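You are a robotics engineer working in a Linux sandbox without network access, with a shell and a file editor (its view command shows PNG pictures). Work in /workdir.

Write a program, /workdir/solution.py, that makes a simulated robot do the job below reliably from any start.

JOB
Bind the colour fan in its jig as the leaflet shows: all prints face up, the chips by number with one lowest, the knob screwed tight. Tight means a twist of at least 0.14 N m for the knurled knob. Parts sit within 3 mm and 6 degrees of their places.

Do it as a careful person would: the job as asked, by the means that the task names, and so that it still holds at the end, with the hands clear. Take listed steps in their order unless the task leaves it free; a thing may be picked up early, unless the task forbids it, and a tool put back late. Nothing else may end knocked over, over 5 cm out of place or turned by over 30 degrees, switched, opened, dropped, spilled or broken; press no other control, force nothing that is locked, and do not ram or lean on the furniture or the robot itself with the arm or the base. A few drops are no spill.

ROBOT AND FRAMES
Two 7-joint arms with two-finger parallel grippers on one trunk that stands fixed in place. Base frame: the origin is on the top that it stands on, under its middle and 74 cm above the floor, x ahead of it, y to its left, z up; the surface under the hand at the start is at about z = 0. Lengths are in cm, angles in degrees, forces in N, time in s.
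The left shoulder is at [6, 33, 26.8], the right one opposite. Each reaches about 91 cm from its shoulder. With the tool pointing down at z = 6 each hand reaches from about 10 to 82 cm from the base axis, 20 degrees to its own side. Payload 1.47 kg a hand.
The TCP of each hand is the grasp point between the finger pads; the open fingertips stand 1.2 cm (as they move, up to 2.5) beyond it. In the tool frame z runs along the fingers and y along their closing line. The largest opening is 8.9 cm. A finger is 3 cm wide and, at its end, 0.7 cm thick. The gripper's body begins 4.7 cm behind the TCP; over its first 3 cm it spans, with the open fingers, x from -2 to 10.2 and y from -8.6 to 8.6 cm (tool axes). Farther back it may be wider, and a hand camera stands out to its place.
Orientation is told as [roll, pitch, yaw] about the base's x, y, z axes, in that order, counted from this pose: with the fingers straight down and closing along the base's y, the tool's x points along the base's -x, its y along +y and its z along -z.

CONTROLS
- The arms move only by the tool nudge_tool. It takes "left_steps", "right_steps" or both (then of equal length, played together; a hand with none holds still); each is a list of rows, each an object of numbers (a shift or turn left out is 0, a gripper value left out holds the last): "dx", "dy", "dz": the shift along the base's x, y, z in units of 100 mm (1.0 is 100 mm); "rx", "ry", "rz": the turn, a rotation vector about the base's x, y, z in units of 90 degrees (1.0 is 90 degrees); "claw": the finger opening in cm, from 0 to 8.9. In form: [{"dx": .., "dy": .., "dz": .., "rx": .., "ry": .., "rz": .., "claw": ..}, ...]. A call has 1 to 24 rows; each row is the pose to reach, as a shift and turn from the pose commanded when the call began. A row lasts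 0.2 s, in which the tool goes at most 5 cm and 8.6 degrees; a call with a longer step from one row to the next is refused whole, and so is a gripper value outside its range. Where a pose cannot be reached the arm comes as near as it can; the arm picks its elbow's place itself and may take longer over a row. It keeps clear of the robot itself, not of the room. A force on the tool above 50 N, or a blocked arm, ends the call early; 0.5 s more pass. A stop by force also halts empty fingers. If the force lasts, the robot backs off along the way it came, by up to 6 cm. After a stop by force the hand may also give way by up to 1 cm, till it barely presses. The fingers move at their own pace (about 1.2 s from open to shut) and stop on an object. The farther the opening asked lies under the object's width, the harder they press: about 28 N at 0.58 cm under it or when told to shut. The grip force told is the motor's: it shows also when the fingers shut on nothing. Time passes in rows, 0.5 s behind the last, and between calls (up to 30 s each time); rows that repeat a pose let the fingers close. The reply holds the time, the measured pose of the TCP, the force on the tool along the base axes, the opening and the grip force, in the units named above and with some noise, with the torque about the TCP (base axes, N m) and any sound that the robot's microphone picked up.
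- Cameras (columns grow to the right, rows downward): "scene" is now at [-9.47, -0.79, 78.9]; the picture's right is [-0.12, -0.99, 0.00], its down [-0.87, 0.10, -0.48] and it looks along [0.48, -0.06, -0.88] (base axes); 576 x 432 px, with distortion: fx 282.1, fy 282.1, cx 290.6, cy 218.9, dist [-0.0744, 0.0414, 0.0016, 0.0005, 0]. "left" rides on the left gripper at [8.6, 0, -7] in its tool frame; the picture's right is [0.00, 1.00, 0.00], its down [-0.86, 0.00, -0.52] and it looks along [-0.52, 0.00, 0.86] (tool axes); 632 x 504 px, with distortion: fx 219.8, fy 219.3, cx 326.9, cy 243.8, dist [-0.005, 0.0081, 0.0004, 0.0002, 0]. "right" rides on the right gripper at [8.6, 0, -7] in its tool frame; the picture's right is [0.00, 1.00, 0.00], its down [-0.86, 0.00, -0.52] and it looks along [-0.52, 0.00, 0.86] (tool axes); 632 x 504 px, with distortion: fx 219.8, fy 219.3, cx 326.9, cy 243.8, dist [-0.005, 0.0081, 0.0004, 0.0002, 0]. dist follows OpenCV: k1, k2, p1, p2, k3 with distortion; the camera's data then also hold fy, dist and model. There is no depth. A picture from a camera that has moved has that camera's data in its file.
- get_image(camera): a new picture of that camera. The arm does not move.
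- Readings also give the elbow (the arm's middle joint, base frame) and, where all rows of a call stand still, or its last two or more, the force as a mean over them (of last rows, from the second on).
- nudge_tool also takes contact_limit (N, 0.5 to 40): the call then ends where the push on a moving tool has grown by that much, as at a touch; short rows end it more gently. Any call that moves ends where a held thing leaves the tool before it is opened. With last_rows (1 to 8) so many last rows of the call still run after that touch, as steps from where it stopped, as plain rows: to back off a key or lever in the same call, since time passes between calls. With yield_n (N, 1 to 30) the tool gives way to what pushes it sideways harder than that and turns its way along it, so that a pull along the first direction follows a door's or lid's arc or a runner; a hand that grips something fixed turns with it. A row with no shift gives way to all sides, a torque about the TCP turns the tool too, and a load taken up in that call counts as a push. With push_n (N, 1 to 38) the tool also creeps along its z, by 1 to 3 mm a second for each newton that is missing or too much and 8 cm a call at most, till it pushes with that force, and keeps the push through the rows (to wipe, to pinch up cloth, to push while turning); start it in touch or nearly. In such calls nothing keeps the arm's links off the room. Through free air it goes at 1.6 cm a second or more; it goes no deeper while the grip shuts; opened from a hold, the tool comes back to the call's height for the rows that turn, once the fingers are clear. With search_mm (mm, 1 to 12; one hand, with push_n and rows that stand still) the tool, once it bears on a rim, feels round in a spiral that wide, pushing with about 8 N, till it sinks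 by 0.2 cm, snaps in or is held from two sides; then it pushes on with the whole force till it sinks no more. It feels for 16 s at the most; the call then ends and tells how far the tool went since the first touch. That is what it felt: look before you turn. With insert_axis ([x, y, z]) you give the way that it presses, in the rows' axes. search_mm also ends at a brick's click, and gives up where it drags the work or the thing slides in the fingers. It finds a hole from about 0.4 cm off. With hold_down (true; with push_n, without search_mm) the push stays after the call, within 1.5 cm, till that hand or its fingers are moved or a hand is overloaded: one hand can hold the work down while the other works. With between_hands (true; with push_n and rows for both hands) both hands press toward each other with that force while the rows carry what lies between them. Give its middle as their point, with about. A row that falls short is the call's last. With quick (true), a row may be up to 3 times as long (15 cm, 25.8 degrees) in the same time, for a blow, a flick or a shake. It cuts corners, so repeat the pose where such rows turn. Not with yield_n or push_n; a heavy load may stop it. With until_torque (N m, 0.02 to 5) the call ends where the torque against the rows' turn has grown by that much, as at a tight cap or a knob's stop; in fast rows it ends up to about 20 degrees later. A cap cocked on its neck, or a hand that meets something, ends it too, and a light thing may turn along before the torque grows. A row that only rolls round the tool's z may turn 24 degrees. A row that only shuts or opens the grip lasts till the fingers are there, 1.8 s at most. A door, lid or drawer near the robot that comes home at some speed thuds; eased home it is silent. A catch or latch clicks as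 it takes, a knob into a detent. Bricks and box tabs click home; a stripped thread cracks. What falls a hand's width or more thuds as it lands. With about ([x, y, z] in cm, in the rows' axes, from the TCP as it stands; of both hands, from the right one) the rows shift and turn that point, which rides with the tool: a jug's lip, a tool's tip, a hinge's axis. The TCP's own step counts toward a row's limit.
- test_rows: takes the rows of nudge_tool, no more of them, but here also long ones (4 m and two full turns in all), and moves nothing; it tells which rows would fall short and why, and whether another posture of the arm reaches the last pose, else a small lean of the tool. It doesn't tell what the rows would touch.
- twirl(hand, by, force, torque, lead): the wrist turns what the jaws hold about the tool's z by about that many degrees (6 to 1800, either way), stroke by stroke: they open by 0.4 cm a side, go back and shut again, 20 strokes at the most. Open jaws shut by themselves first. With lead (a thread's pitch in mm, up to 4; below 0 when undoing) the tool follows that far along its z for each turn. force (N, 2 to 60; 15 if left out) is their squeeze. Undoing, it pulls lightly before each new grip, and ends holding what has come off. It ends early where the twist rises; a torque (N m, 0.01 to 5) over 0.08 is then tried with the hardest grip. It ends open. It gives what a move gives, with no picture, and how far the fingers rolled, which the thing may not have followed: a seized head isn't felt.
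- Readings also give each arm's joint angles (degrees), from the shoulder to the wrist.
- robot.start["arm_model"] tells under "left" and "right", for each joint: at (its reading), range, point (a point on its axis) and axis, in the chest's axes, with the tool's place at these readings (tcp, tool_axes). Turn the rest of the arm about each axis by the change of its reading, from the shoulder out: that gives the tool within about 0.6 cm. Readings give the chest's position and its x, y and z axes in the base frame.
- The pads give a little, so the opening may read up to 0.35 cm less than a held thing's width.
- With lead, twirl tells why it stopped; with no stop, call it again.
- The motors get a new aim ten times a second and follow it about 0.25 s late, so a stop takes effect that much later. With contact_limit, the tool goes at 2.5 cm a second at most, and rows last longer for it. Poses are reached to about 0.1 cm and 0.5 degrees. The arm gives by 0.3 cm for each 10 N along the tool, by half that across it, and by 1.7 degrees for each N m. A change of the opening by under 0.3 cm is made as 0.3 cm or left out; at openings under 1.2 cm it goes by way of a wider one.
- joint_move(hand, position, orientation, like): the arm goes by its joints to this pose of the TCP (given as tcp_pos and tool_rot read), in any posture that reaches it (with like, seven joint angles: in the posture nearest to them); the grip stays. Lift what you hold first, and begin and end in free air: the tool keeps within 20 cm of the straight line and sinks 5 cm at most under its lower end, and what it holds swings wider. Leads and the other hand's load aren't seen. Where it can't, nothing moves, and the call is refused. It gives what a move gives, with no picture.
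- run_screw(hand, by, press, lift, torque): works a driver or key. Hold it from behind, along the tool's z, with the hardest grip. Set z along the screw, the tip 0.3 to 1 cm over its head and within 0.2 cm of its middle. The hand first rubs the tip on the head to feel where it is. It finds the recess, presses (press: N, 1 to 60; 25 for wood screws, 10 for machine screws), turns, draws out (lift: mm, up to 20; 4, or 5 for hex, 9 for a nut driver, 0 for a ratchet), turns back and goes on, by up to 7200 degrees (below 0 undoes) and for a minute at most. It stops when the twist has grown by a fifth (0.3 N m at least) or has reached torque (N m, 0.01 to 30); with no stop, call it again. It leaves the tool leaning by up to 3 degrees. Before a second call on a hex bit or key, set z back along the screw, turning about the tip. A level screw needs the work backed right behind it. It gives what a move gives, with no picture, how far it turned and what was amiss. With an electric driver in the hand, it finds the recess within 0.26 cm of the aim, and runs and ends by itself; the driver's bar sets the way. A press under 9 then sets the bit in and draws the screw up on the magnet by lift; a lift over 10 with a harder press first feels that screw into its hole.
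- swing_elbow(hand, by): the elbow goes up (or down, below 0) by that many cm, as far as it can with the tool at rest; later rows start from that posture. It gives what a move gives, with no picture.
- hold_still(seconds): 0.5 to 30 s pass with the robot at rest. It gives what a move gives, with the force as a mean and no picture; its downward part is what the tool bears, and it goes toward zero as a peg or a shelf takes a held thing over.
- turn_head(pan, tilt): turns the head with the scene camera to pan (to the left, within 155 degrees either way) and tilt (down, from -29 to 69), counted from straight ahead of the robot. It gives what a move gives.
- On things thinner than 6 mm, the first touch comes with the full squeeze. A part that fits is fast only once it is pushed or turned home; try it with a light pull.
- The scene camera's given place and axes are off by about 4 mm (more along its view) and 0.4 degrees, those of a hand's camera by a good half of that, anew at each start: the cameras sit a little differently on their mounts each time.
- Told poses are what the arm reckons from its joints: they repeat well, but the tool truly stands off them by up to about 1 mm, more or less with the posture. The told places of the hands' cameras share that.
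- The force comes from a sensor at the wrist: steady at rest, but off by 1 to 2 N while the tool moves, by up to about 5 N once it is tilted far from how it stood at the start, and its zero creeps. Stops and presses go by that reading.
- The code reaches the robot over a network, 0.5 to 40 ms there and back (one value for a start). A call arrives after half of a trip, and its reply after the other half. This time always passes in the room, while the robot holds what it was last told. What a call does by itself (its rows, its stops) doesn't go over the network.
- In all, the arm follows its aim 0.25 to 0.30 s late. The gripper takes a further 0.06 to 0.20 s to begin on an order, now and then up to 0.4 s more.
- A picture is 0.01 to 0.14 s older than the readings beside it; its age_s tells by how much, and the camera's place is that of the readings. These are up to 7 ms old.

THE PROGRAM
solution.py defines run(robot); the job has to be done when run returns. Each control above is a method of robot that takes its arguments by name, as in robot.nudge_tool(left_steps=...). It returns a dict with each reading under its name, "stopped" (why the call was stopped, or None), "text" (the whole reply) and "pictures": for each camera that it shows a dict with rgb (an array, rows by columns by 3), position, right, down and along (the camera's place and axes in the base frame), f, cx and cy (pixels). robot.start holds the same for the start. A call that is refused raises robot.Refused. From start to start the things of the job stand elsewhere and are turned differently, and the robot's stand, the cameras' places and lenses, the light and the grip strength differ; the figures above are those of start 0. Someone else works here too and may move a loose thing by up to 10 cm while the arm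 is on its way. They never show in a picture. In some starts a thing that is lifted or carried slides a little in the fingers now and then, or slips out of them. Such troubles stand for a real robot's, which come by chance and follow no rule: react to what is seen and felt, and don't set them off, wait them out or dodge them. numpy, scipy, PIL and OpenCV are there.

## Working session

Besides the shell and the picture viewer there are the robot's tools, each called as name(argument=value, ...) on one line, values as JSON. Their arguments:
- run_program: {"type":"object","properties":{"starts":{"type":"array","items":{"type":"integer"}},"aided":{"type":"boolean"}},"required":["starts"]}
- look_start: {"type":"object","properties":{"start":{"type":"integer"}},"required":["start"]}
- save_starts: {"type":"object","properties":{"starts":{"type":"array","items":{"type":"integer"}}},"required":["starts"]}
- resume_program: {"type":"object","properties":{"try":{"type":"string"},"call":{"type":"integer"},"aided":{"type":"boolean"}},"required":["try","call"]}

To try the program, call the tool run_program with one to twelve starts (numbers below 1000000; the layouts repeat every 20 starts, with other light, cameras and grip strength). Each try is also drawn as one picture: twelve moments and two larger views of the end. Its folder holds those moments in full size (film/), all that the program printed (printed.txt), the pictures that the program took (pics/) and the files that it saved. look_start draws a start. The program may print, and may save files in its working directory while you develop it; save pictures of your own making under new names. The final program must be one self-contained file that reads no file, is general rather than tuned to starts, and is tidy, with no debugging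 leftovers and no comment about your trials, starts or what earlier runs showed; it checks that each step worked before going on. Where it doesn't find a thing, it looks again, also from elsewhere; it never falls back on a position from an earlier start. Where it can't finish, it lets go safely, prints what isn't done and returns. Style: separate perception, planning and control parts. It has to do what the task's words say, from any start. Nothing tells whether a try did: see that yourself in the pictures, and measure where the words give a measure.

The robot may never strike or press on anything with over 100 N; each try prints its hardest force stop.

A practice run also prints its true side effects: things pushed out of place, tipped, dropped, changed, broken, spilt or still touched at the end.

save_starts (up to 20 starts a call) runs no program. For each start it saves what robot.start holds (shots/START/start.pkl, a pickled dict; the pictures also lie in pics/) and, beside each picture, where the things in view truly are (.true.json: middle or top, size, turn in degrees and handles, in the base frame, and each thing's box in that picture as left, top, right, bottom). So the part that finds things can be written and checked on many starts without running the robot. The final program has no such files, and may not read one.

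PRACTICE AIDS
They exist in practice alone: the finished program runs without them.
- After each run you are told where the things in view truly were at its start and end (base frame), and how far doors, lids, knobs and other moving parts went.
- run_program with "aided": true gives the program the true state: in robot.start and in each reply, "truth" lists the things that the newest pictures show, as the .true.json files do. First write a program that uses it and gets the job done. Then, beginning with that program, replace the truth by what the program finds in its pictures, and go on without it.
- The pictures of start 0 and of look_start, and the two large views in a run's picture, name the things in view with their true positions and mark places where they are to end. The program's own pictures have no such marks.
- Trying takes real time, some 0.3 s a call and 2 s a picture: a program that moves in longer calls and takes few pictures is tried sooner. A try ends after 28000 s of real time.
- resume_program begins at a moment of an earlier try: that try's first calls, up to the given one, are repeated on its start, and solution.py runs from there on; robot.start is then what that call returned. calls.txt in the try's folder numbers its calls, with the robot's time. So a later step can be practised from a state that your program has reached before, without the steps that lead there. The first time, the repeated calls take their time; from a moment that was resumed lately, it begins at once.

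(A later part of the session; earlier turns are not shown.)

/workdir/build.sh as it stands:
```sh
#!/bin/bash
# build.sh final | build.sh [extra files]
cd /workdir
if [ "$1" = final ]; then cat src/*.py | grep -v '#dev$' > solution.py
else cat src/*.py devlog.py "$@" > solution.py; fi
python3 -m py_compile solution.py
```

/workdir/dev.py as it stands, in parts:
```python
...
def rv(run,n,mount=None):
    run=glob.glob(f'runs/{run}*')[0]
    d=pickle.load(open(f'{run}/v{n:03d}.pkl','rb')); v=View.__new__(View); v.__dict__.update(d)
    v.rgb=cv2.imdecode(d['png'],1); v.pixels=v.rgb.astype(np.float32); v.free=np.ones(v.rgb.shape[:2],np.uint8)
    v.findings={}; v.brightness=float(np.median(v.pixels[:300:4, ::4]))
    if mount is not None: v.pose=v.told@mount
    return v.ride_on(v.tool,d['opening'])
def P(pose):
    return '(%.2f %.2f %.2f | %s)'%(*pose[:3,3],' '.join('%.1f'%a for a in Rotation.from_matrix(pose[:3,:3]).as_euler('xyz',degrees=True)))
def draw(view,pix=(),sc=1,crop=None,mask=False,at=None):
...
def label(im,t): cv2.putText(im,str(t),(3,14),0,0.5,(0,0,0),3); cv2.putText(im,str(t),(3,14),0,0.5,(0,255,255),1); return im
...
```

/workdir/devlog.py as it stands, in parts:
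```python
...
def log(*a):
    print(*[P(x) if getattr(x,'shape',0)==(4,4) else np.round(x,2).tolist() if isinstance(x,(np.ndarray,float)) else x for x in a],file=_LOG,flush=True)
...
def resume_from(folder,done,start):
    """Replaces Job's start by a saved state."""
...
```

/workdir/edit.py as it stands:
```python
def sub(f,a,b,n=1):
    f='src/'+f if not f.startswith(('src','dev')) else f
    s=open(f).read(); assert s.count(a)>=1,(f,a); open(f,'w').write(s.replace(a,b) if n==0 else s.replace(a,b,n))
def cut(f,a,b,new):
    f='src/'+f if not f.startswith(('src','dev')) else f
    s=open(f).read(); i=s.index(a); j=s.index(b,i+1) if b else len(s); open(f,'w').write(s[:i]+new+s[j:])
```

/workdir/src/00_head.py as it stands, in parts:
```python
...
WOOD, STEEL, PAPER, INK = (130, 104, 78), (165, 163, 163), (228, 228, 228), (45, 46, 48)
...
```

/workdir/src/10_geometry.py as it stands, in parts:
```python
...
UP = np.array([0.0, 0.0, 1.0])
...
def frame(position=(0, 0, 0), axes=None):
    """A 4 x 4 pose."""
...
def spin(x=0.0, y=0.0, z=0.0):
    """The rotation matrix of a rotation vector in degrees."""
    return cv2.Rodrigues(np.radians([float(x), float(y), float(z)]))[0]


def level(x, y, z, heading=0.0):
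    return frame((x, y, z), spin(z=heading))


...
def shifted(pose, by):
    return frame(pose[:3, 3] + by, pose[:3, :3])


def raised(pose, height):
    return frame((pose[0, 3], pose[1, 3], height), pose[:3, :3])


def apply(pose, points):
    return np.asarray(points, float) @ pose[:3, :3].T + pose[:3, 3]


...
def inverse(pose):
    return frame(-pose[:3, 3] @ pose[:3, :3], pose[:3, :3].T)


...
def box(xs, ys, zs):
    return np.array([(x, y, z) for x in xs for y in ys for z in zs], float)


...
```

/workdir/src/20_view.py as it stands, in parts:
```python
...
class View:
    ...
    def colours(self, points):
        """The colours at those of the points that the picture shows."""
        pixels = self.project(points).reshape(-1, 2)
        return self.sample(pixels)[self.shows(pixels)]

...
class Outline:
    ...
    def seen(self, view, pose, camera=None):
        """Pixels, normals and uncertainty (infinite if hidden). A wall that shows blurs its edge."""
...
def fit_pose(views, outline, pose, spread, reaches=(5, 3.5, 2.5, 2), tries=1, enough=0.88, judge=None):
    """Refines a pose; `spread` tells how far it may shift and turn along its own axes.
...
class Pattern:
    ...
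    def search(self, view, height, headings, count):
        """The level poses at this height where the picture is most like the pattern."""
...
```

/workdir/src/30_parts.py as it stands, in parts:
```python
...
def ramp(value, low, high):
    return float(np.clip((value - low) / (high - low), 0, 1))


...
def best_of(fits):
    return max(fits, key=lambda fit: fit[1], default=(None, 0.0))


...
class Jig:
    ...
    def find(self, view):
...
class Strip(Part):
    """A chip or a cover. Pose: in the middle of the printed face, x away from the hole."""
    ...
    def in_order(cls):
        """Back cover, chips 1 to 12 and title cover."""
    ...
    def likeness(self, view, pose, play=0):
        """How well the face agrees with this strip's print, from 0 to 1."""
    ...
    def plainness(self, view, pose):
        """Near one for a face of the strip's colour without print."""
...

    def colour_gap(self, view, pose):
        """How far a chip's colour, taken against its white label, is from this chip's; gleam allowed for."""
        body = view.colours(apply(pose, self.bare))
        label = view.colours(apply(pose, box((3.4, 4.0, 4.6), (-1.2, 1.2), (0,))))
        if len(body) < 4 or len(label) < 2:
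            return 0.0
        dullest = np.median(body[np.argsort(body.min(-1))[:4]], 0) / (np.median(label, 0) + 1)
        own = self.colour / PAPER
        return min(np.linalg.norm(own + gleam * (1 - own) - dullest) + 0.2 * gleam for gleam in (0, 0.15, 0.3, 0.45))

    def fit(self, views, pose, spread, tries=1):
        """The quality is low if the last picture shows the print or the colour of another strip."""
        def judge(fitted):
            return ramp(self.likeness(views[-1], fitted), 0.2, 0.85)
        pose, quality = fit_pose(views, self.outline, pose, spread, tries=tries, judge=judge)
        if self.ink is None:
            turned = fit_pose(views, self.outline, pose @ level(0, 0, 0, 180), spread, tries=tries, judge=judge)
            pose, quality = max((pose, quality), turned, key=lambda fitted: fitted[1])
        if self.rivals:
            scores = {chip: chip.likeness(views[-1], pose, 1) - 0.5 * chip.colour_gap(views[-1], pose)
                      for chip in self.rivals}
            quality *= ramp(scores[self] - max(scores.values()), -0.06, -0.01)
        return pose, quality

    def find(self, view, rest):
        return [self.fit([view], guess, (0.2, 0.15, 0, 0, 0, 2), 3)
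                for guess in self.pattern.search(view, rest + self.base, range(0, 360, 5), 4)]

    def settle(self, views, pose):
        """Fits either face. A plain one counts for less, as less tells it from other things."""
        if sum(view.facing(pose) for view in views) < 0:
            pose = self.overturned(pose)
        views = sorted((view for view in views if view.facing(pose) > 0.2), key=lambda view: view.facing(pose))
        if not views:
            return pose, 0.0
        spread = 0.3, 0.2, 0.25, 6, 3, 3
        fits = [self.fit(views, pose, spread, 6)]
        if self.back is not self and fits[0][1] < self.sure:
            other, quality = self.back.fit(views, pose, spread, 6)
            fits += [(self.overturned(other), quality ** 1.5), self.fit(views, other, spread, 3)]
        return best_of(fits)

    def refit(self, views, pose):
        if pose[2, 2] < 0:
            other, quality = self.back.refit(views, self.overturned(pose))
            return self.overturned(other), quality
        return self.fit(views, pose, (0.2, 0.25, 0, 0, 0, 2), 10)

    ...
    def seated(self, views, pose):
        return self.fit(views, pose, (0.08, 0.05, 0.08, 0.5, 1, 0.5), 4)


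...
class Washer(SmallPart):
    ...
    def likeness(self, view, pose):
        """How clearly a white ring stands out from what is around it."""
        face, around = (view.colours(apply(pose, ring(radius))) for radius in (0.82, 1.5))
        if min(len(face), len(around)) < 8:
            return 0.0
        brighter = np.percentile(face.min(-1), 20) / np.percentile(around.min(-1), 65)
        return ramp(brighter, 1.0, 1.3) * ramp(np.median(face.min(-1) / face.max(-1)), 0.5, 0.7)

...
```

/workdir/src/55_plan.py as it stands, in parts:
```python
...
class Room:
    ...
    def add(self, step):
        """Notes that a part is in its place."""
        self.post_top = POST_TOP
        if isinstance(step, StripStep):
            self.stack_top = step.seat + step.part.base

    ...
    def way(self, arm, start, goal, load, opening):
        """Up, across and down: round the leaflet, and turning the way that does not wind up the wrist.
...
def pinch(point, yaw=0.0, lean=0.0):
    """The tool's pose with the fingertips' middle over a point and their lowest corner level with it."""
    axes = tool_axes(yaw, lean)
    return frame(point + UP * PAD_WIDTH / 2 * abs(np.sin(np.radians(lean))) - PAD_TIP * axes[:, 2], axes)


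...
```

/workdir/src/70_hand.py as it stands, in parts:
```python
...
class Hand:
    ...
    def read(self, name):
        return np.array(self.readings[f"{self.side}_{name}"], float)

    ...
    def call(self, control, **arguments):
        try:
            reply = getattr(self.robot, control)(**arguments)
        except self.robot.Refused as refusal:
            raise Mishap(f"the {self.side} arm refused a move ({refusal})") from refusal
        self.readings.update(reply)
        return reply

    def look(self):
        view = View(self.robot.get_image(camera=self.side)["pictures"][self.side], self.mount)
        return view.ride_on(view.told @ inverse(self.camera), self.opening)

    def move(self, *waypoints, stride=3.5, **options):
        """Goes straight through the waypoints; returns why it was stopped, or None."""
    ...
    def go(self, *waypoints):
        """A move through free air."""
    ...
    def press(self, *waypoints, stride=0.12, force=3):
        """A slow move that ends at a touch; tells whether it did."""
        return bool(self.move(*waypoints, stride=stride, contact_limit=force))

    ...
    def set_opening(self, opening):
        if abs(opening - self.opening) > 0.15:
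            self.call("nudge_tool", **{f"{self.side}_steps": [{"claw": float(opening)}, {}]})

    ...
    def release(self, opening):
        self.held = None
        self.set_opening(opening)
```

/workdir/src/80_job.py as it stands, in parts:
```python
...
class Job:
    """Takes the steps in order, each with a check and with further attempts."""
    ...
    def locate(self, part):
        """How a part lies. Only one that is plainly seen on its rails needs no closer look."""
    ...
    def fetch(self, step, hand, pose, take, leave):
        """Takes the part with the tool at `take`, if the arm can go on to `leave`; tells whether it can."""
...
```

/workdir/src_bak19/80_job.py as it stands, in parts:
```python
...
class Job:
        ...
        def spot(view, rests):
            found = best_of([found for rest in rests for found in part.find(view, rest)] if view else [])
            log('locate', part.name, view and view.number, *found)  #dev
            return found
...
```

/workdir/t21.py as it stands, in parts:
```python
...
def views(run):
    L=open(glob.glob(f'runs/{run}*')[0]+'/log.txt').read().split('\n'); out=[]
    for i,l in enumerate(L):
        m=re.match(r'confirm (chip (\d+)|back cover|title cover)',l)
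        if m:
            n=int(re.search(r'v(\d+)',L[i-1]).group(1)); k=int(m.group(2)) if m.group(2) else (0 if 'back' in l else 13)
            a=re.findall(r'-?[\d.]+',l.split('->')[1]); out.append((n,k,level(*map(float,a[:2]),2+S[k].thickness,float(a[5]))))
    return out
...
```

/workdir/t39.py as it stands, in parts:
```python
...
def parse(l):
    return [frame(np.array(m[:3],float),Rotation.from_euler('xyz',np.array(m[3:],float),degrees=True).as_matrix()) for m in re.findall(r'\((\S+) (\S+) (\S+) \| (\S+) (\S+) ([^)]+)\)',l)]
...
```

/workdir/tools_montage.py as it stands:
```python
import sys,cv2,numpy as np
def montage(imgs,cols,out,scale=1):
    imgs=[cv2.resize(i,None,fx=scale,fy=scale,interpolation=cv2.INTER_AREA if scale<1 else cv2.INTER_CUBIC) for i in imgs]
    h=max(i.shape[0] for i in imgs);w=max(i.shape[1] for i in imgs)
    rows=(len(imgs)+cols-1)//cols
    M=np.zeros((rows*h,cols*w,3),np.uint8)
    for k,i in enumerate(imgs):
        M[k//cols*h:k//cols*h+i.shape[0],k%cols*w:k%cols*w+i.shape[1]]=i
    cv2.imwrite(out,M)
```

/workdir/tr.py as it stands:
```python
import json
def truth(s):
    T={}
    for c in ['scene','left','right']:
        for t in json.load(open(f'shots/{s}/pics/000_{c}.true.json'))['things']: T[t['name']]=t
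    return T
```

```bash
cd /workdir; python3 - <<'E'
from dev import *
ims=[label(cv2.resize(draw(rv('022_start12',n)),None,fx=.5,fy=.5),n) for n in (3,5,7,8,9,10,11,14,17,20,24,30)]
cv2.imwrite('v/a.png',np.vstack([np.hstack(ims[k:k+4]) for k in (0,4,8)]))
E
```

```text
(no output)
```

View /workdir/v/a.png

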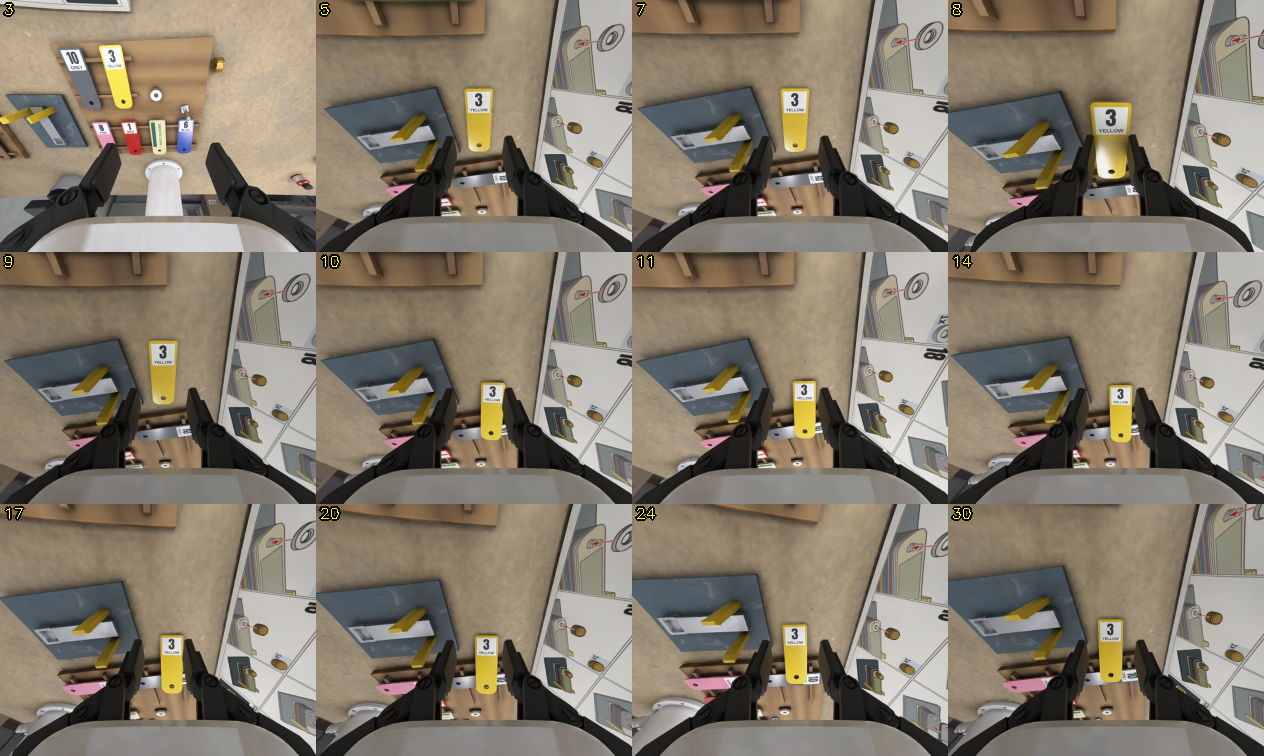

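```bash
cd /workdir; cat > expH.py <<'E'
resume_from('020_start12',0,12)
def _exp(self):
    step=self.steps[4]; hand=self.right; part=step.part
    pose=self.locate(part)
    grip=pinch((0.5,0,-0.42)); spot=hand.jig@level(12.0,1,0.24,85)
    assert self.fetch(step,hand,pose,pose@grip,shifted(spot@grip,UP*0.5))
    hand.go(*self.way(step,hand,shifted(spot@grip,UP)))
    hand.press(shifted(spot@grip,-0.4*UP)); hand.release(5.1); hand.go(shifted(hand.pose,5*UP))
    pose=spot; res={}
    for rep in range(6):
      for pre,claw in ((-5,3.15),(0,3.15),(10,3.15),(20,3.15),(0,3.4),(10,3.4),(10,0)):
        pose,q=fit_pose([hand.look()],part.outline,pose,(0.5,0.5,0,0,0,5),tries=20)
        if q<0.8: print('lost',q); break
        tool=pose@pinch((0.5,0,-0.24))
        hand.go(shifted(tool,UP)); t=hand.press(shifted(tool,-0.6*UP),stride=0.15); z0=hand.pose[2,3]
        hand.move(shifted(hand.pose,-0.03*pre*UP))
        r=hand.call('nudge_tool',right_steps=[{'claw':claw},{}]); z2=hand.pose[2,3]; f2=hand.read('force')[2]; g2=hand.opening; ff=hand.read('finger_force')
        base=hand.pose; out='miss'
        if g2>3.5 and ff>3:
            out='lift'
            hand.move(shifted(base,1*UP))
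            if hand.opening>3.5:
                out='shake'
                hand.move(*[shifted(base,(0,y,1.2)) for y in (-3,3,-3,3,-3,3,0)])
                if hand.opening>3.5:
                    out='ok'; pose=raised(spot,0.24); hand.move(raised(spot@pinch((0.5,0,-0.24)),2.7))
        res.setdefault((pre,claw),[]).append('%s(%.2f %.2f %.0f %.0f)'%(out,z0,z2,f2,ff))
        hand.set_opening(5.1); hand.go(shifted(hand.pose,4*UP))
    for k,v in res.items(): print(k,*v)
Job.run=_exp
Job.finish=lambda self:None
E
./build.sh expH.py
```

```text
(no output)
```

resume_program(try="020_start12", call=37)

```text
start 12: the program ran to its end; ended at 360 s after 227 calls; force stops 0; side effects: none; picture: runs/023_start12/film.png
truly, at the start (base frame, cm): binding post middle [30.3, -37.7, 3.9], turned -166.0 degrees; back cover middle [37.8, 27.5, 2.2], turned -99.0 degrees; red chip middle [22.1, -25.2, 2.1], turned -88.0 degrees; orange chip middle [21.6, 16.8, 2.1], turned -99.0 degrees; yellow chip middle [36.3, -24.7, 2.1], turned -88.0 degrees; green chip middle [34.5, 8.0, 2.1], turned -99.0 degrees; teal chip middle [23.8, 29.8, 2.1], turned -99.0 degrees; blue chip middle [22.6, -38.3, 2.1], turned -88.0 degrees; purple chip middle [36.7, 21.0, 2.1], turned -99.0 degrees; pink chip middle [21.9, -18.6, 2.1], turned -88.0 degrees; brown chip middle [20.5, 10.3, 2.1], turned -99.0 degrees; grey chip middle [36.1, -18.1, 2.1], turned -88.0 degrees; silver chip middle [22.7, 23.3, 2.1], turned -99.0 degrees; white chip middle [35.6, 14.5, 2.1], turned -99.0 degrees; title cover middle [22.4, -31.7, 2.2], turned -88.0 degrees; nylon washer middle [33.6, -31.6, 2.1], turned -88.0 degrees
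truly, at the end (base frame, cm): binding post middle [30.0, -38.2, 3.9], turned -167.0 degrees; back cover middle [37.6, 27.9, 2.2], turned -99.0 degrees; red chip middle [22.2, -25.5, 2.1], turned -89.0 degrees; orange chip middle [21.6, 17.1, 2.1], turned -98.0 degrees; yellow chip middle [38.9, -6.4, 0.1], turned -5.0 degrees; green chip middle [34.6, 8.4, 2.1], turned -99.0 degrees; teal chip middle [23.6, 30.1, 2.1], turned -99.0 degrees; blue chip middle [22.3, -38.8, 2.1], turned -89.0 degrees; purple chip middle [36.6, 21.4, 2.1], turned -99.0 degrees; pink chip middle [22.1, -19.0, 2.1], turned -90.0 degrees; brown chip middle [20.6, 10.6, 2.1], turned -98.0 degrees; grey chip middle [36.3, -18.7, 2.1], turned -89.0 degrees; silver chip middle [22.6, 23.6, 2.1], turned -99.0 degrees; white chip middle [35.6, 14.9, 2.1], turned -99.0 degrees; title cover middle [22.3, -32.1, 2.2], turned -89.0 degrees; nylon washer middle [33.5, -32.2, 2.1], turned -90.0 degrees
lost 0.5145631067961165
lost 0.47572815533980584
lost 0.47572815533980584
lost 0.4854368932038835
(-5, 3.15) ok(2.30 2.48 0 16) miss(2.29 2.73 4 0) ok(2.29 2.49 0 18) ok(2.32 2.48 0 18) miss(2.28 2.73 1 0)
(0, 3.15) ok(2.31 2.49 5 16) shake(2.28 2.46 4 17) ok(2.29 2.49 5 18) ok(2.30 2.47 4 16) shake(2.29 2.49 4 16)
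(10, 3.15) ok(2.31 2.46 12 18) ok(2.28 2.49 11 17) shake(2.27 2.47 12 17)
(20, 3.15) ok(2.28 2.48 17 15) shake(2.28 2.51 18 16)
(0, 3.4) ok(2.31 2.49 4 18) ok(2.30 2.47 5 18)
(10, 3.4) ok(2.30 2.47 12 18) ok(2.28 2.47 12 15)
(10, 0) ok(2.31 2.48 12 28) ok(2.32 2.45 12 27)
The fan is bound and the knob is tight.
cpu 9 calls 227 looks 29
```

```bash
cd /workdir; cat > t41.py <<'E'
import re,glob,numpy as np,sys
rows=[]
for f in sorted(sum((glob.glob(f'runs/{p}*/log.txt') for p in sys.argv[1:]),[])):
    L=open(f).read().split('\n'); part=''
    for i,l in enumerate(L):
        if l.startswith('====='): part=l[10:]
        if l.startswith('confirm') and ('chip' in part or 'cover' in part):
            a=list(map(float,re.findall(r'-?\d+\.\d+',l))); top=a[8]
            g=None; res=None
            for m in L[i+1:i+12]:
                if m.startswith(('confirm','MISHAP')): break
                x=re.search(r' t \S+ (\S+) (\S+) (\S+) \| (\S+) (\S+) (\S+) F .* gap (\S+) (\S+)',m)
                if x and g is None and 3.45<float(x[7])<3.75 and float(x[8])>5: g=list(map(float,x.groups()))
                elif g is not None and x:
                    res='SLIP' if 'left the tool' in m or float(x[7])<3.4 else 'ok'; break
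            if g and res:
                lean=abs(g[4]); th=0.3 if 'cover' in part else 0.24
                dip=(top-th)-(g[2]-2.47*np.cos(np.radians(lean)))
                rows.append((f.split('/')[1],part,round(top,2),round(lean),round(dip,2),g[7],res))
ok=[r for r in rows if r[-1]=='ok' and r[3]<3]; print(len(rows),'level ok dips',np.percentile([r[4] for r in ok],[0,5,25,50,75,95,100]))
print('hist',np.histogram([r[4] for r in ok],np.arange(0,0.32,0.03)))
for r in rows:
    if r[-1]=='SLIP': print(r)
E
python3 t41.py 015 016 017 018 019 020
```

```text
308 level ok dips [-0.03  0.02  0.09  0.11  0.14  0.17  0.22]
hist (array([ 9,  8, 24, 65, 56, 35,  8,  2,  0,  0]), array([0.  , 0.03, 0.06, 0.09, 0.12, 0.15, 0.18, 0.21, 0.24, 0.27, 0.3 ]))
('016_start2', 'chip 6', 2.24, 12, np.float64(-0.09), 17.6, 'SLIP')
('018_start13', 'chip 5', 2.24, 0, np.float64(0.16), 16.0, 'SLIP')
('018_start13', 'chip 5', 2.24, 12, np.float64(-0.04), 16.1, 'SLIP')
('019_start11', 'chip 9', 2.24, 0, np.float64(0.07), 16.4, 'SLIP')
('020_start12', 'chip 3', 2.24, 0, np.float64(0.09), 15.7, 'SLIP')
('020_start18', 'chip 7', 2.24, 0, np.float64(0.08), 16.3, 'SLIP')
('020_start18', 'chip 7', 3.98, 0, np.float64(-0.0), 15.6, 'SLIP')
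```

```bash
cd /workdir; cat > t42.py <<'E'
from t39 import *
S=Strip.in_order()
for f in sorted(glob.glob('runs/020_*/log.txt')):
    run=f.split('/')[1]; part=None; seen=set()
    for l in open(f):
        if l.startswith('====='): part=l[10:].strip()
        m=re.search(r'look (\w+) v(\d+)',l)
        if m: n=int(m[2])
        if l.startswith('fetch'): ps=parse(l); held=inverse(ps[1])@ps[0]
        if l.startswith('gauge') and float(l.split()[-1])<0.6 and 'chip' in part and part not in seen:
            seen.add(part); v=rv(run,n); k=int(part.split()[1]); c=S[k]
            p,q=fit_pose([v],c.outline,v.tool@held,(0.1, 0.04, 0.05, 0.5, 1, 0.4),tries=3)
            body=v.colours(apply(p,c.bare)); lab=v.colours(apply(p, box((3.4, 4.0, 4.6), (-1.2, 1.2), (0,))))
            print(run,n,part,'%.2f'%q,'lik',np.array([x.likeness(v,p,1) for x in S[1:13]]),'\n   gap',np.array([x.colour_gap(v,p) for x in S[1:13]]),np.median(body[np.argsort(body.min(-1))[:4]],0),np.median(lab,0),len(body))
E
python3 t42.py
```

```text
020_start12 38 chip 3 0.96 lik [0.67 0.79 0.96 0.73 0.83 0.8  0.68 0.87 0.81 0.5  0.61 0.37] 
   gap [0.32 0.4  0.58 0.33 0.61 0.68 0.52 0.76 0.19 0.35 0.75 1.09] [128.13 106.02  27.4 ] [235.44 237.34 238.91] 13
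020_start14 62 chip 8 1.00 lik [0.59 0.73 0.87 0.78 0.86 0.92 0.59 0.98 0.87 0.57 0.64 0.48] 
   gap [0.21 0.36 0.6  0.37 0.5  0.46 0.28 0.47 0.16 0.24 0.5  0.84] [166.1   96.68 114.59] [254.06 253.85 253.54] 13
020_start14 79 chip 12 0.96 lik [0.35 0.35 0.36 0.33 0.41 0.43 0.21 0.46 0.36 0.71 0.6  0.9 ] 
   gap [0.36 0.45 0.57 0.2  0.3  0.31 0.21 0.39 0.18 0.08 0.3  0.66] [143.6  138.25 137.43] [245.12 239.58 234.39] 13
020_start15 50 chip 3 1.00 lik [0.68 0.79 0.96 0.71 0.82 0.79 0.67 0.85 0.8  0.49 0.58 0.36] 
   gap [0.33 0.43 0.6  0.32 0.61 0.67 0.51 0.78 0.18 0.35 0.77 1.11] [120.21 101.9   25.19] [230.11 235.92 231.12] 13
020_start15 79 chip 8 0.99 lik [0.59 0.73 0.87 0.78 0.87 0.92 0.6  0.97 0.86 0.58 0.63 0.49] 
   gap [0.3  0.48 0.72 0.32 0.47 0.43 0.23 0.65 0.11 0.16 0.64 1.  ] [108.79  66.98  80.24] [215.35 220.04 215.04] 13
020_start16 64 chip 8 0.95 lik [0.58 0.73 0.87 0.8  0.88 0.93 0.6  0.98 0.88 0.59 0.64 0.49] 
   gap [0.25 0.39 0.61 0.34 0.46 0.42 0.25 0.46 0.15 0.2  0.47 0.82] [126.26  80.62  93.28] [200.06 199.15 194.75] 13
020_start18 102 chip 8 1.00 lik [0.59 0.74 0.87 0.79 0.88 0.92 0.61 0.97 0.86 0.57 0.64 0.48] 
   gap [0.26 0.39 0.6  0.34 0.45 0.41 0.24 0.46 0.15 0.2  0.46 0.81] [113.31  72.62  79.7 ] [180.42 175.95 164.52] 13
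020_start19 58 chip 8 0.95 lik [0.59 0.74 0.87 0.79 0.87 0.92 0.6  0.97 0.87 0.58 0.64 0.49] 
   gap [0.27 0.43 0.66 0.33 0.47 0.43 0.24 0.56 0.14 0.19 0.56 0.91] [134.75  77.11  92.99] [235.93 223.31 219.5 ] 13
```

```bash
cd /workdir; python3 - <<'E'
from edit import *
cut('30_parts.py','    def colour_gap(self','    def find(self, view, rest):','''    def colour_gap(self, view, pose):
        """How far a chip's colour, taken against its white label, is from this chip's; gleam and shade allowed for."""
        body = view.colours(apply(pose, self.bare))
        label = view.colours(apply(pose, box((3.4, 4.0, 4.6), (-1.2, 1.2), (0,))))
        if len(body) < 4 or len(label) < 2:
            return 0.0
        dullest = np.median(body[np.argsort(body.min(-1))[:4]], 0) / (np.median(label, 0) + 1)
        own = self.colour / PAPER
        return min(np.linalg.norm(own + gleam * (1 - own) - dullest / light) + 0.2 * gleam + 0.08 * abs(np.log(light))
                   for gleam, light in product((0, 0.15, 0.3, 0.45), np.geomspace(0.4, 1.8, 14)))

    def fit(self, views, pose, spread, tries=1):
        """The quality is low if the last picture does not show the strip's print."""
        def judge(fitted):
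            return ramp(self.likeness(views[-1], fitted), 0.2, 0.85)
        return fit_pose(views, self.outline, pose, spread, tries=tries, judge=judge)

    def identify(self, views, pose, spread, tries=1):
        """A fit that tries a plain face both ways round, and tells a chip from the others."""
        turns = (0, 180) if self.ink is None else (0,)
        pose, quality = best_of(self.fit(views, pose @ level(0, 0, 0, turn), spread, tries) for turn in turns)
        if self.rivals:
            scores = {chip: chip.likeness(views[-1], pose, 1) - 0.5 * chip.colour_gap(views[-1], pose)
                      for chip in self.rivals}
            quality *= ramp(scores[self] - max(scores.values()), -0.06, -0.01)
        return pose, quality

''')
s=open('src/30_parts.py').read()
for a in ("[self.fit([view], guess, (0.2, 0.15","[self.fit(views, pose, spread, 6)]","self.back.fit(views, pose, spread, 6)","self.fit(views, other, spread, 3)","return self.fit(views, pose, (0.2, 0.25, 0, 0, 0, 2), 10)","return self.fit(views, pose, (0.08, 0.05, 0.08, 0.5, 1, 0.5), 4)"):
    assert s.count(a)==1,a
    s=s.replace(a,a.replace('.fit(','.identify('))
open('src/30_parts.py','w').write(s)
E
python3 t42.py | grep -A1 -E 'start1[24]'; python3 t40.py
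```

```text
020_start12 38 chip 3 0.96 lik [0.67 0.79 0.96 0.73 0.83 0.8  0.68 0.87 0.81 0.5  0.61 0.37] 
   gap [0.32 0.25 0.08 0.32 0.61 0.67 0.51 0.61 0.19 0.35 0.65 0.82] [128.13 106.02  27.4 ] [235.44 237.34 238.91] 13
020_start14 62 chip 8 1.00 lik [0.59 0.73 0.87 0.78 0.86 0.92 0.59 0.98 0.87 0.57 0.64 0.48] 
   gap [0.18 0.29 0.47 0.33 0.5  0.46 0.27 0.13 0.12 0.19 0.34 0.44] [166.1   96.68 114.59] [254.06 253.85 253.54] 13
020_start14 79 chip 12 0.96 lik [0.35 0.35 0.36 0.33 0.41 0.43 0.21 0.46 0.36 0.71 0.6  0.9 ] 
   gap [0.34 0.38 0.44 0.2  0.29 0.3  0.21 0.24 0.17 0.06 0.07 0.12] [143.6  138.25 137.43] [245.12 239.58 234.39] 13
back cover 15 [1. 1. 1. 1.] []
red chip 177 160 lead [0.07 0.28 0.33 0.38] asback 0.0 plain [0. 1.] []
orange chip 88 79 lead [0.03 0.09 0.21 0.28] asback 0.0 plain [0.   0.41] [(('019_start5', 13), 2, 29)]
yellow chip 130 122 lead [0.12 0.15 0.21 0.25] asback 0.017776169180053092 plain [0.   0.74] []
green chip 66 53 lead [0.3  0.31 0.31 0.35] asback 0.004150756725343069 plain [0.   0.29] []
teal chip 68 67 lead [0.13 0.15 0.17 0.2 ] asback 0.0 plain [0.   0.18] []
blue chip 170 157 lead [0.03 0.11 0.14 0.17] asback 0.026883912229486384 plain [0.   0.43] [(('016_start7', 85), 6, 25), (('018_start9', 17), 6, 23)]
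purple chip 73 72 lead [0.44 0.46 0.49 0.52] asback 0.0 plain [0. 0.] []
pink chip 349 337 lead [0.05 0.07 0.1  0.14] asback 0.1433101551985585 plain [0.   0.77] [(('015_start0', 16), 8, 36), (('016_start1', 16), 8, 36), (('019_start10', 15), 8, 36), (('019_start4', 15), 8, 30)]
brown chip 277 265 lead [0.03 0.05 0.1  0.17] asback 0.1333666661462729 plain [0.   0.39] [(('016_start6', 44), 9, 31), (('016_start6', 52), 9, 31), (('016_start7', 106), 9, 31), (('018_start26', 52), 9, 30)]
grey chip 163 156 lead [0.02 0.16 0.24 0.26] asback 0.11549133062362671 plain [0.   0.12] [(('018_start9', 108), 10, 41)]
silver chip 165 134 lead [0.15 0.21 0.24 0.27] asback 0.1854459376021289 plain [0.16 0.63] []
white chip 103 103 lead [0.16 0.17 0.2  0.23] asback 0.0 plain [0. 0.] []
title cover 208 [0.   0.   0.94 0.96] [(('016_start2', 21), 0.0), (('016_start7', 18), 0.0), (('016_start7', 27), 0.0), (('016_start7', 29), 0.0), (('016_start7', 39), 0.0), (('016_start7', 41), 0.0)]
```

```bash
cd /workdir; python3 - <<'E'
from dev import *
S=Strip.in_order(); c=S[0]
v=rv('020_start15',25)
G=c.pattern.search(v,2.3,range(0,360,5),4)
print([P(g) for g in G]); print([(P(p),round(q,2)) for p,q in c.find(v,2.0)])
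ims=[label(draw(v,[c.outline.seen(v,G[0])[0]]),25)]
V=[rv('020_start15',n) for n in (22,23,24)]
p=frame((24.02,2.74,1.14),spin(z=180))
ims+=[label(draw(w,[c.outline.seen(w,p)[0]]),'%.2f'%c.plainness(w,p)) for w in V]
cv2.imwrite('v/a.png',np.vstack([np.hstack(ims[:2]),np.hstack(ims[2:])]))
E
```

```text
['(33.97 31.84 2.30 | 0.0 0.0 -175.0)', '(20.55 21.67 2.30 | 0.0 0.0 180.0)', '(20.72 14.72 2.30 | 0.0 0.0 -175.0)', '(24.45 -8.03 2.30 | 0.0 0.0 0.0)']
[('(34.16 31.71 2.30 | 0.0 0.0 0.6)', 0.55), ('(20.37 21.50 2.30 | 0.0 0.0 -176.3)', 0.0), ('(21.01 14.87 2.30 | 0.0 0.0 -176.0)', 0.0), ('(24.04 -8.00 2.30 | 0.0 0.0 0.3)', 0.0)]
```

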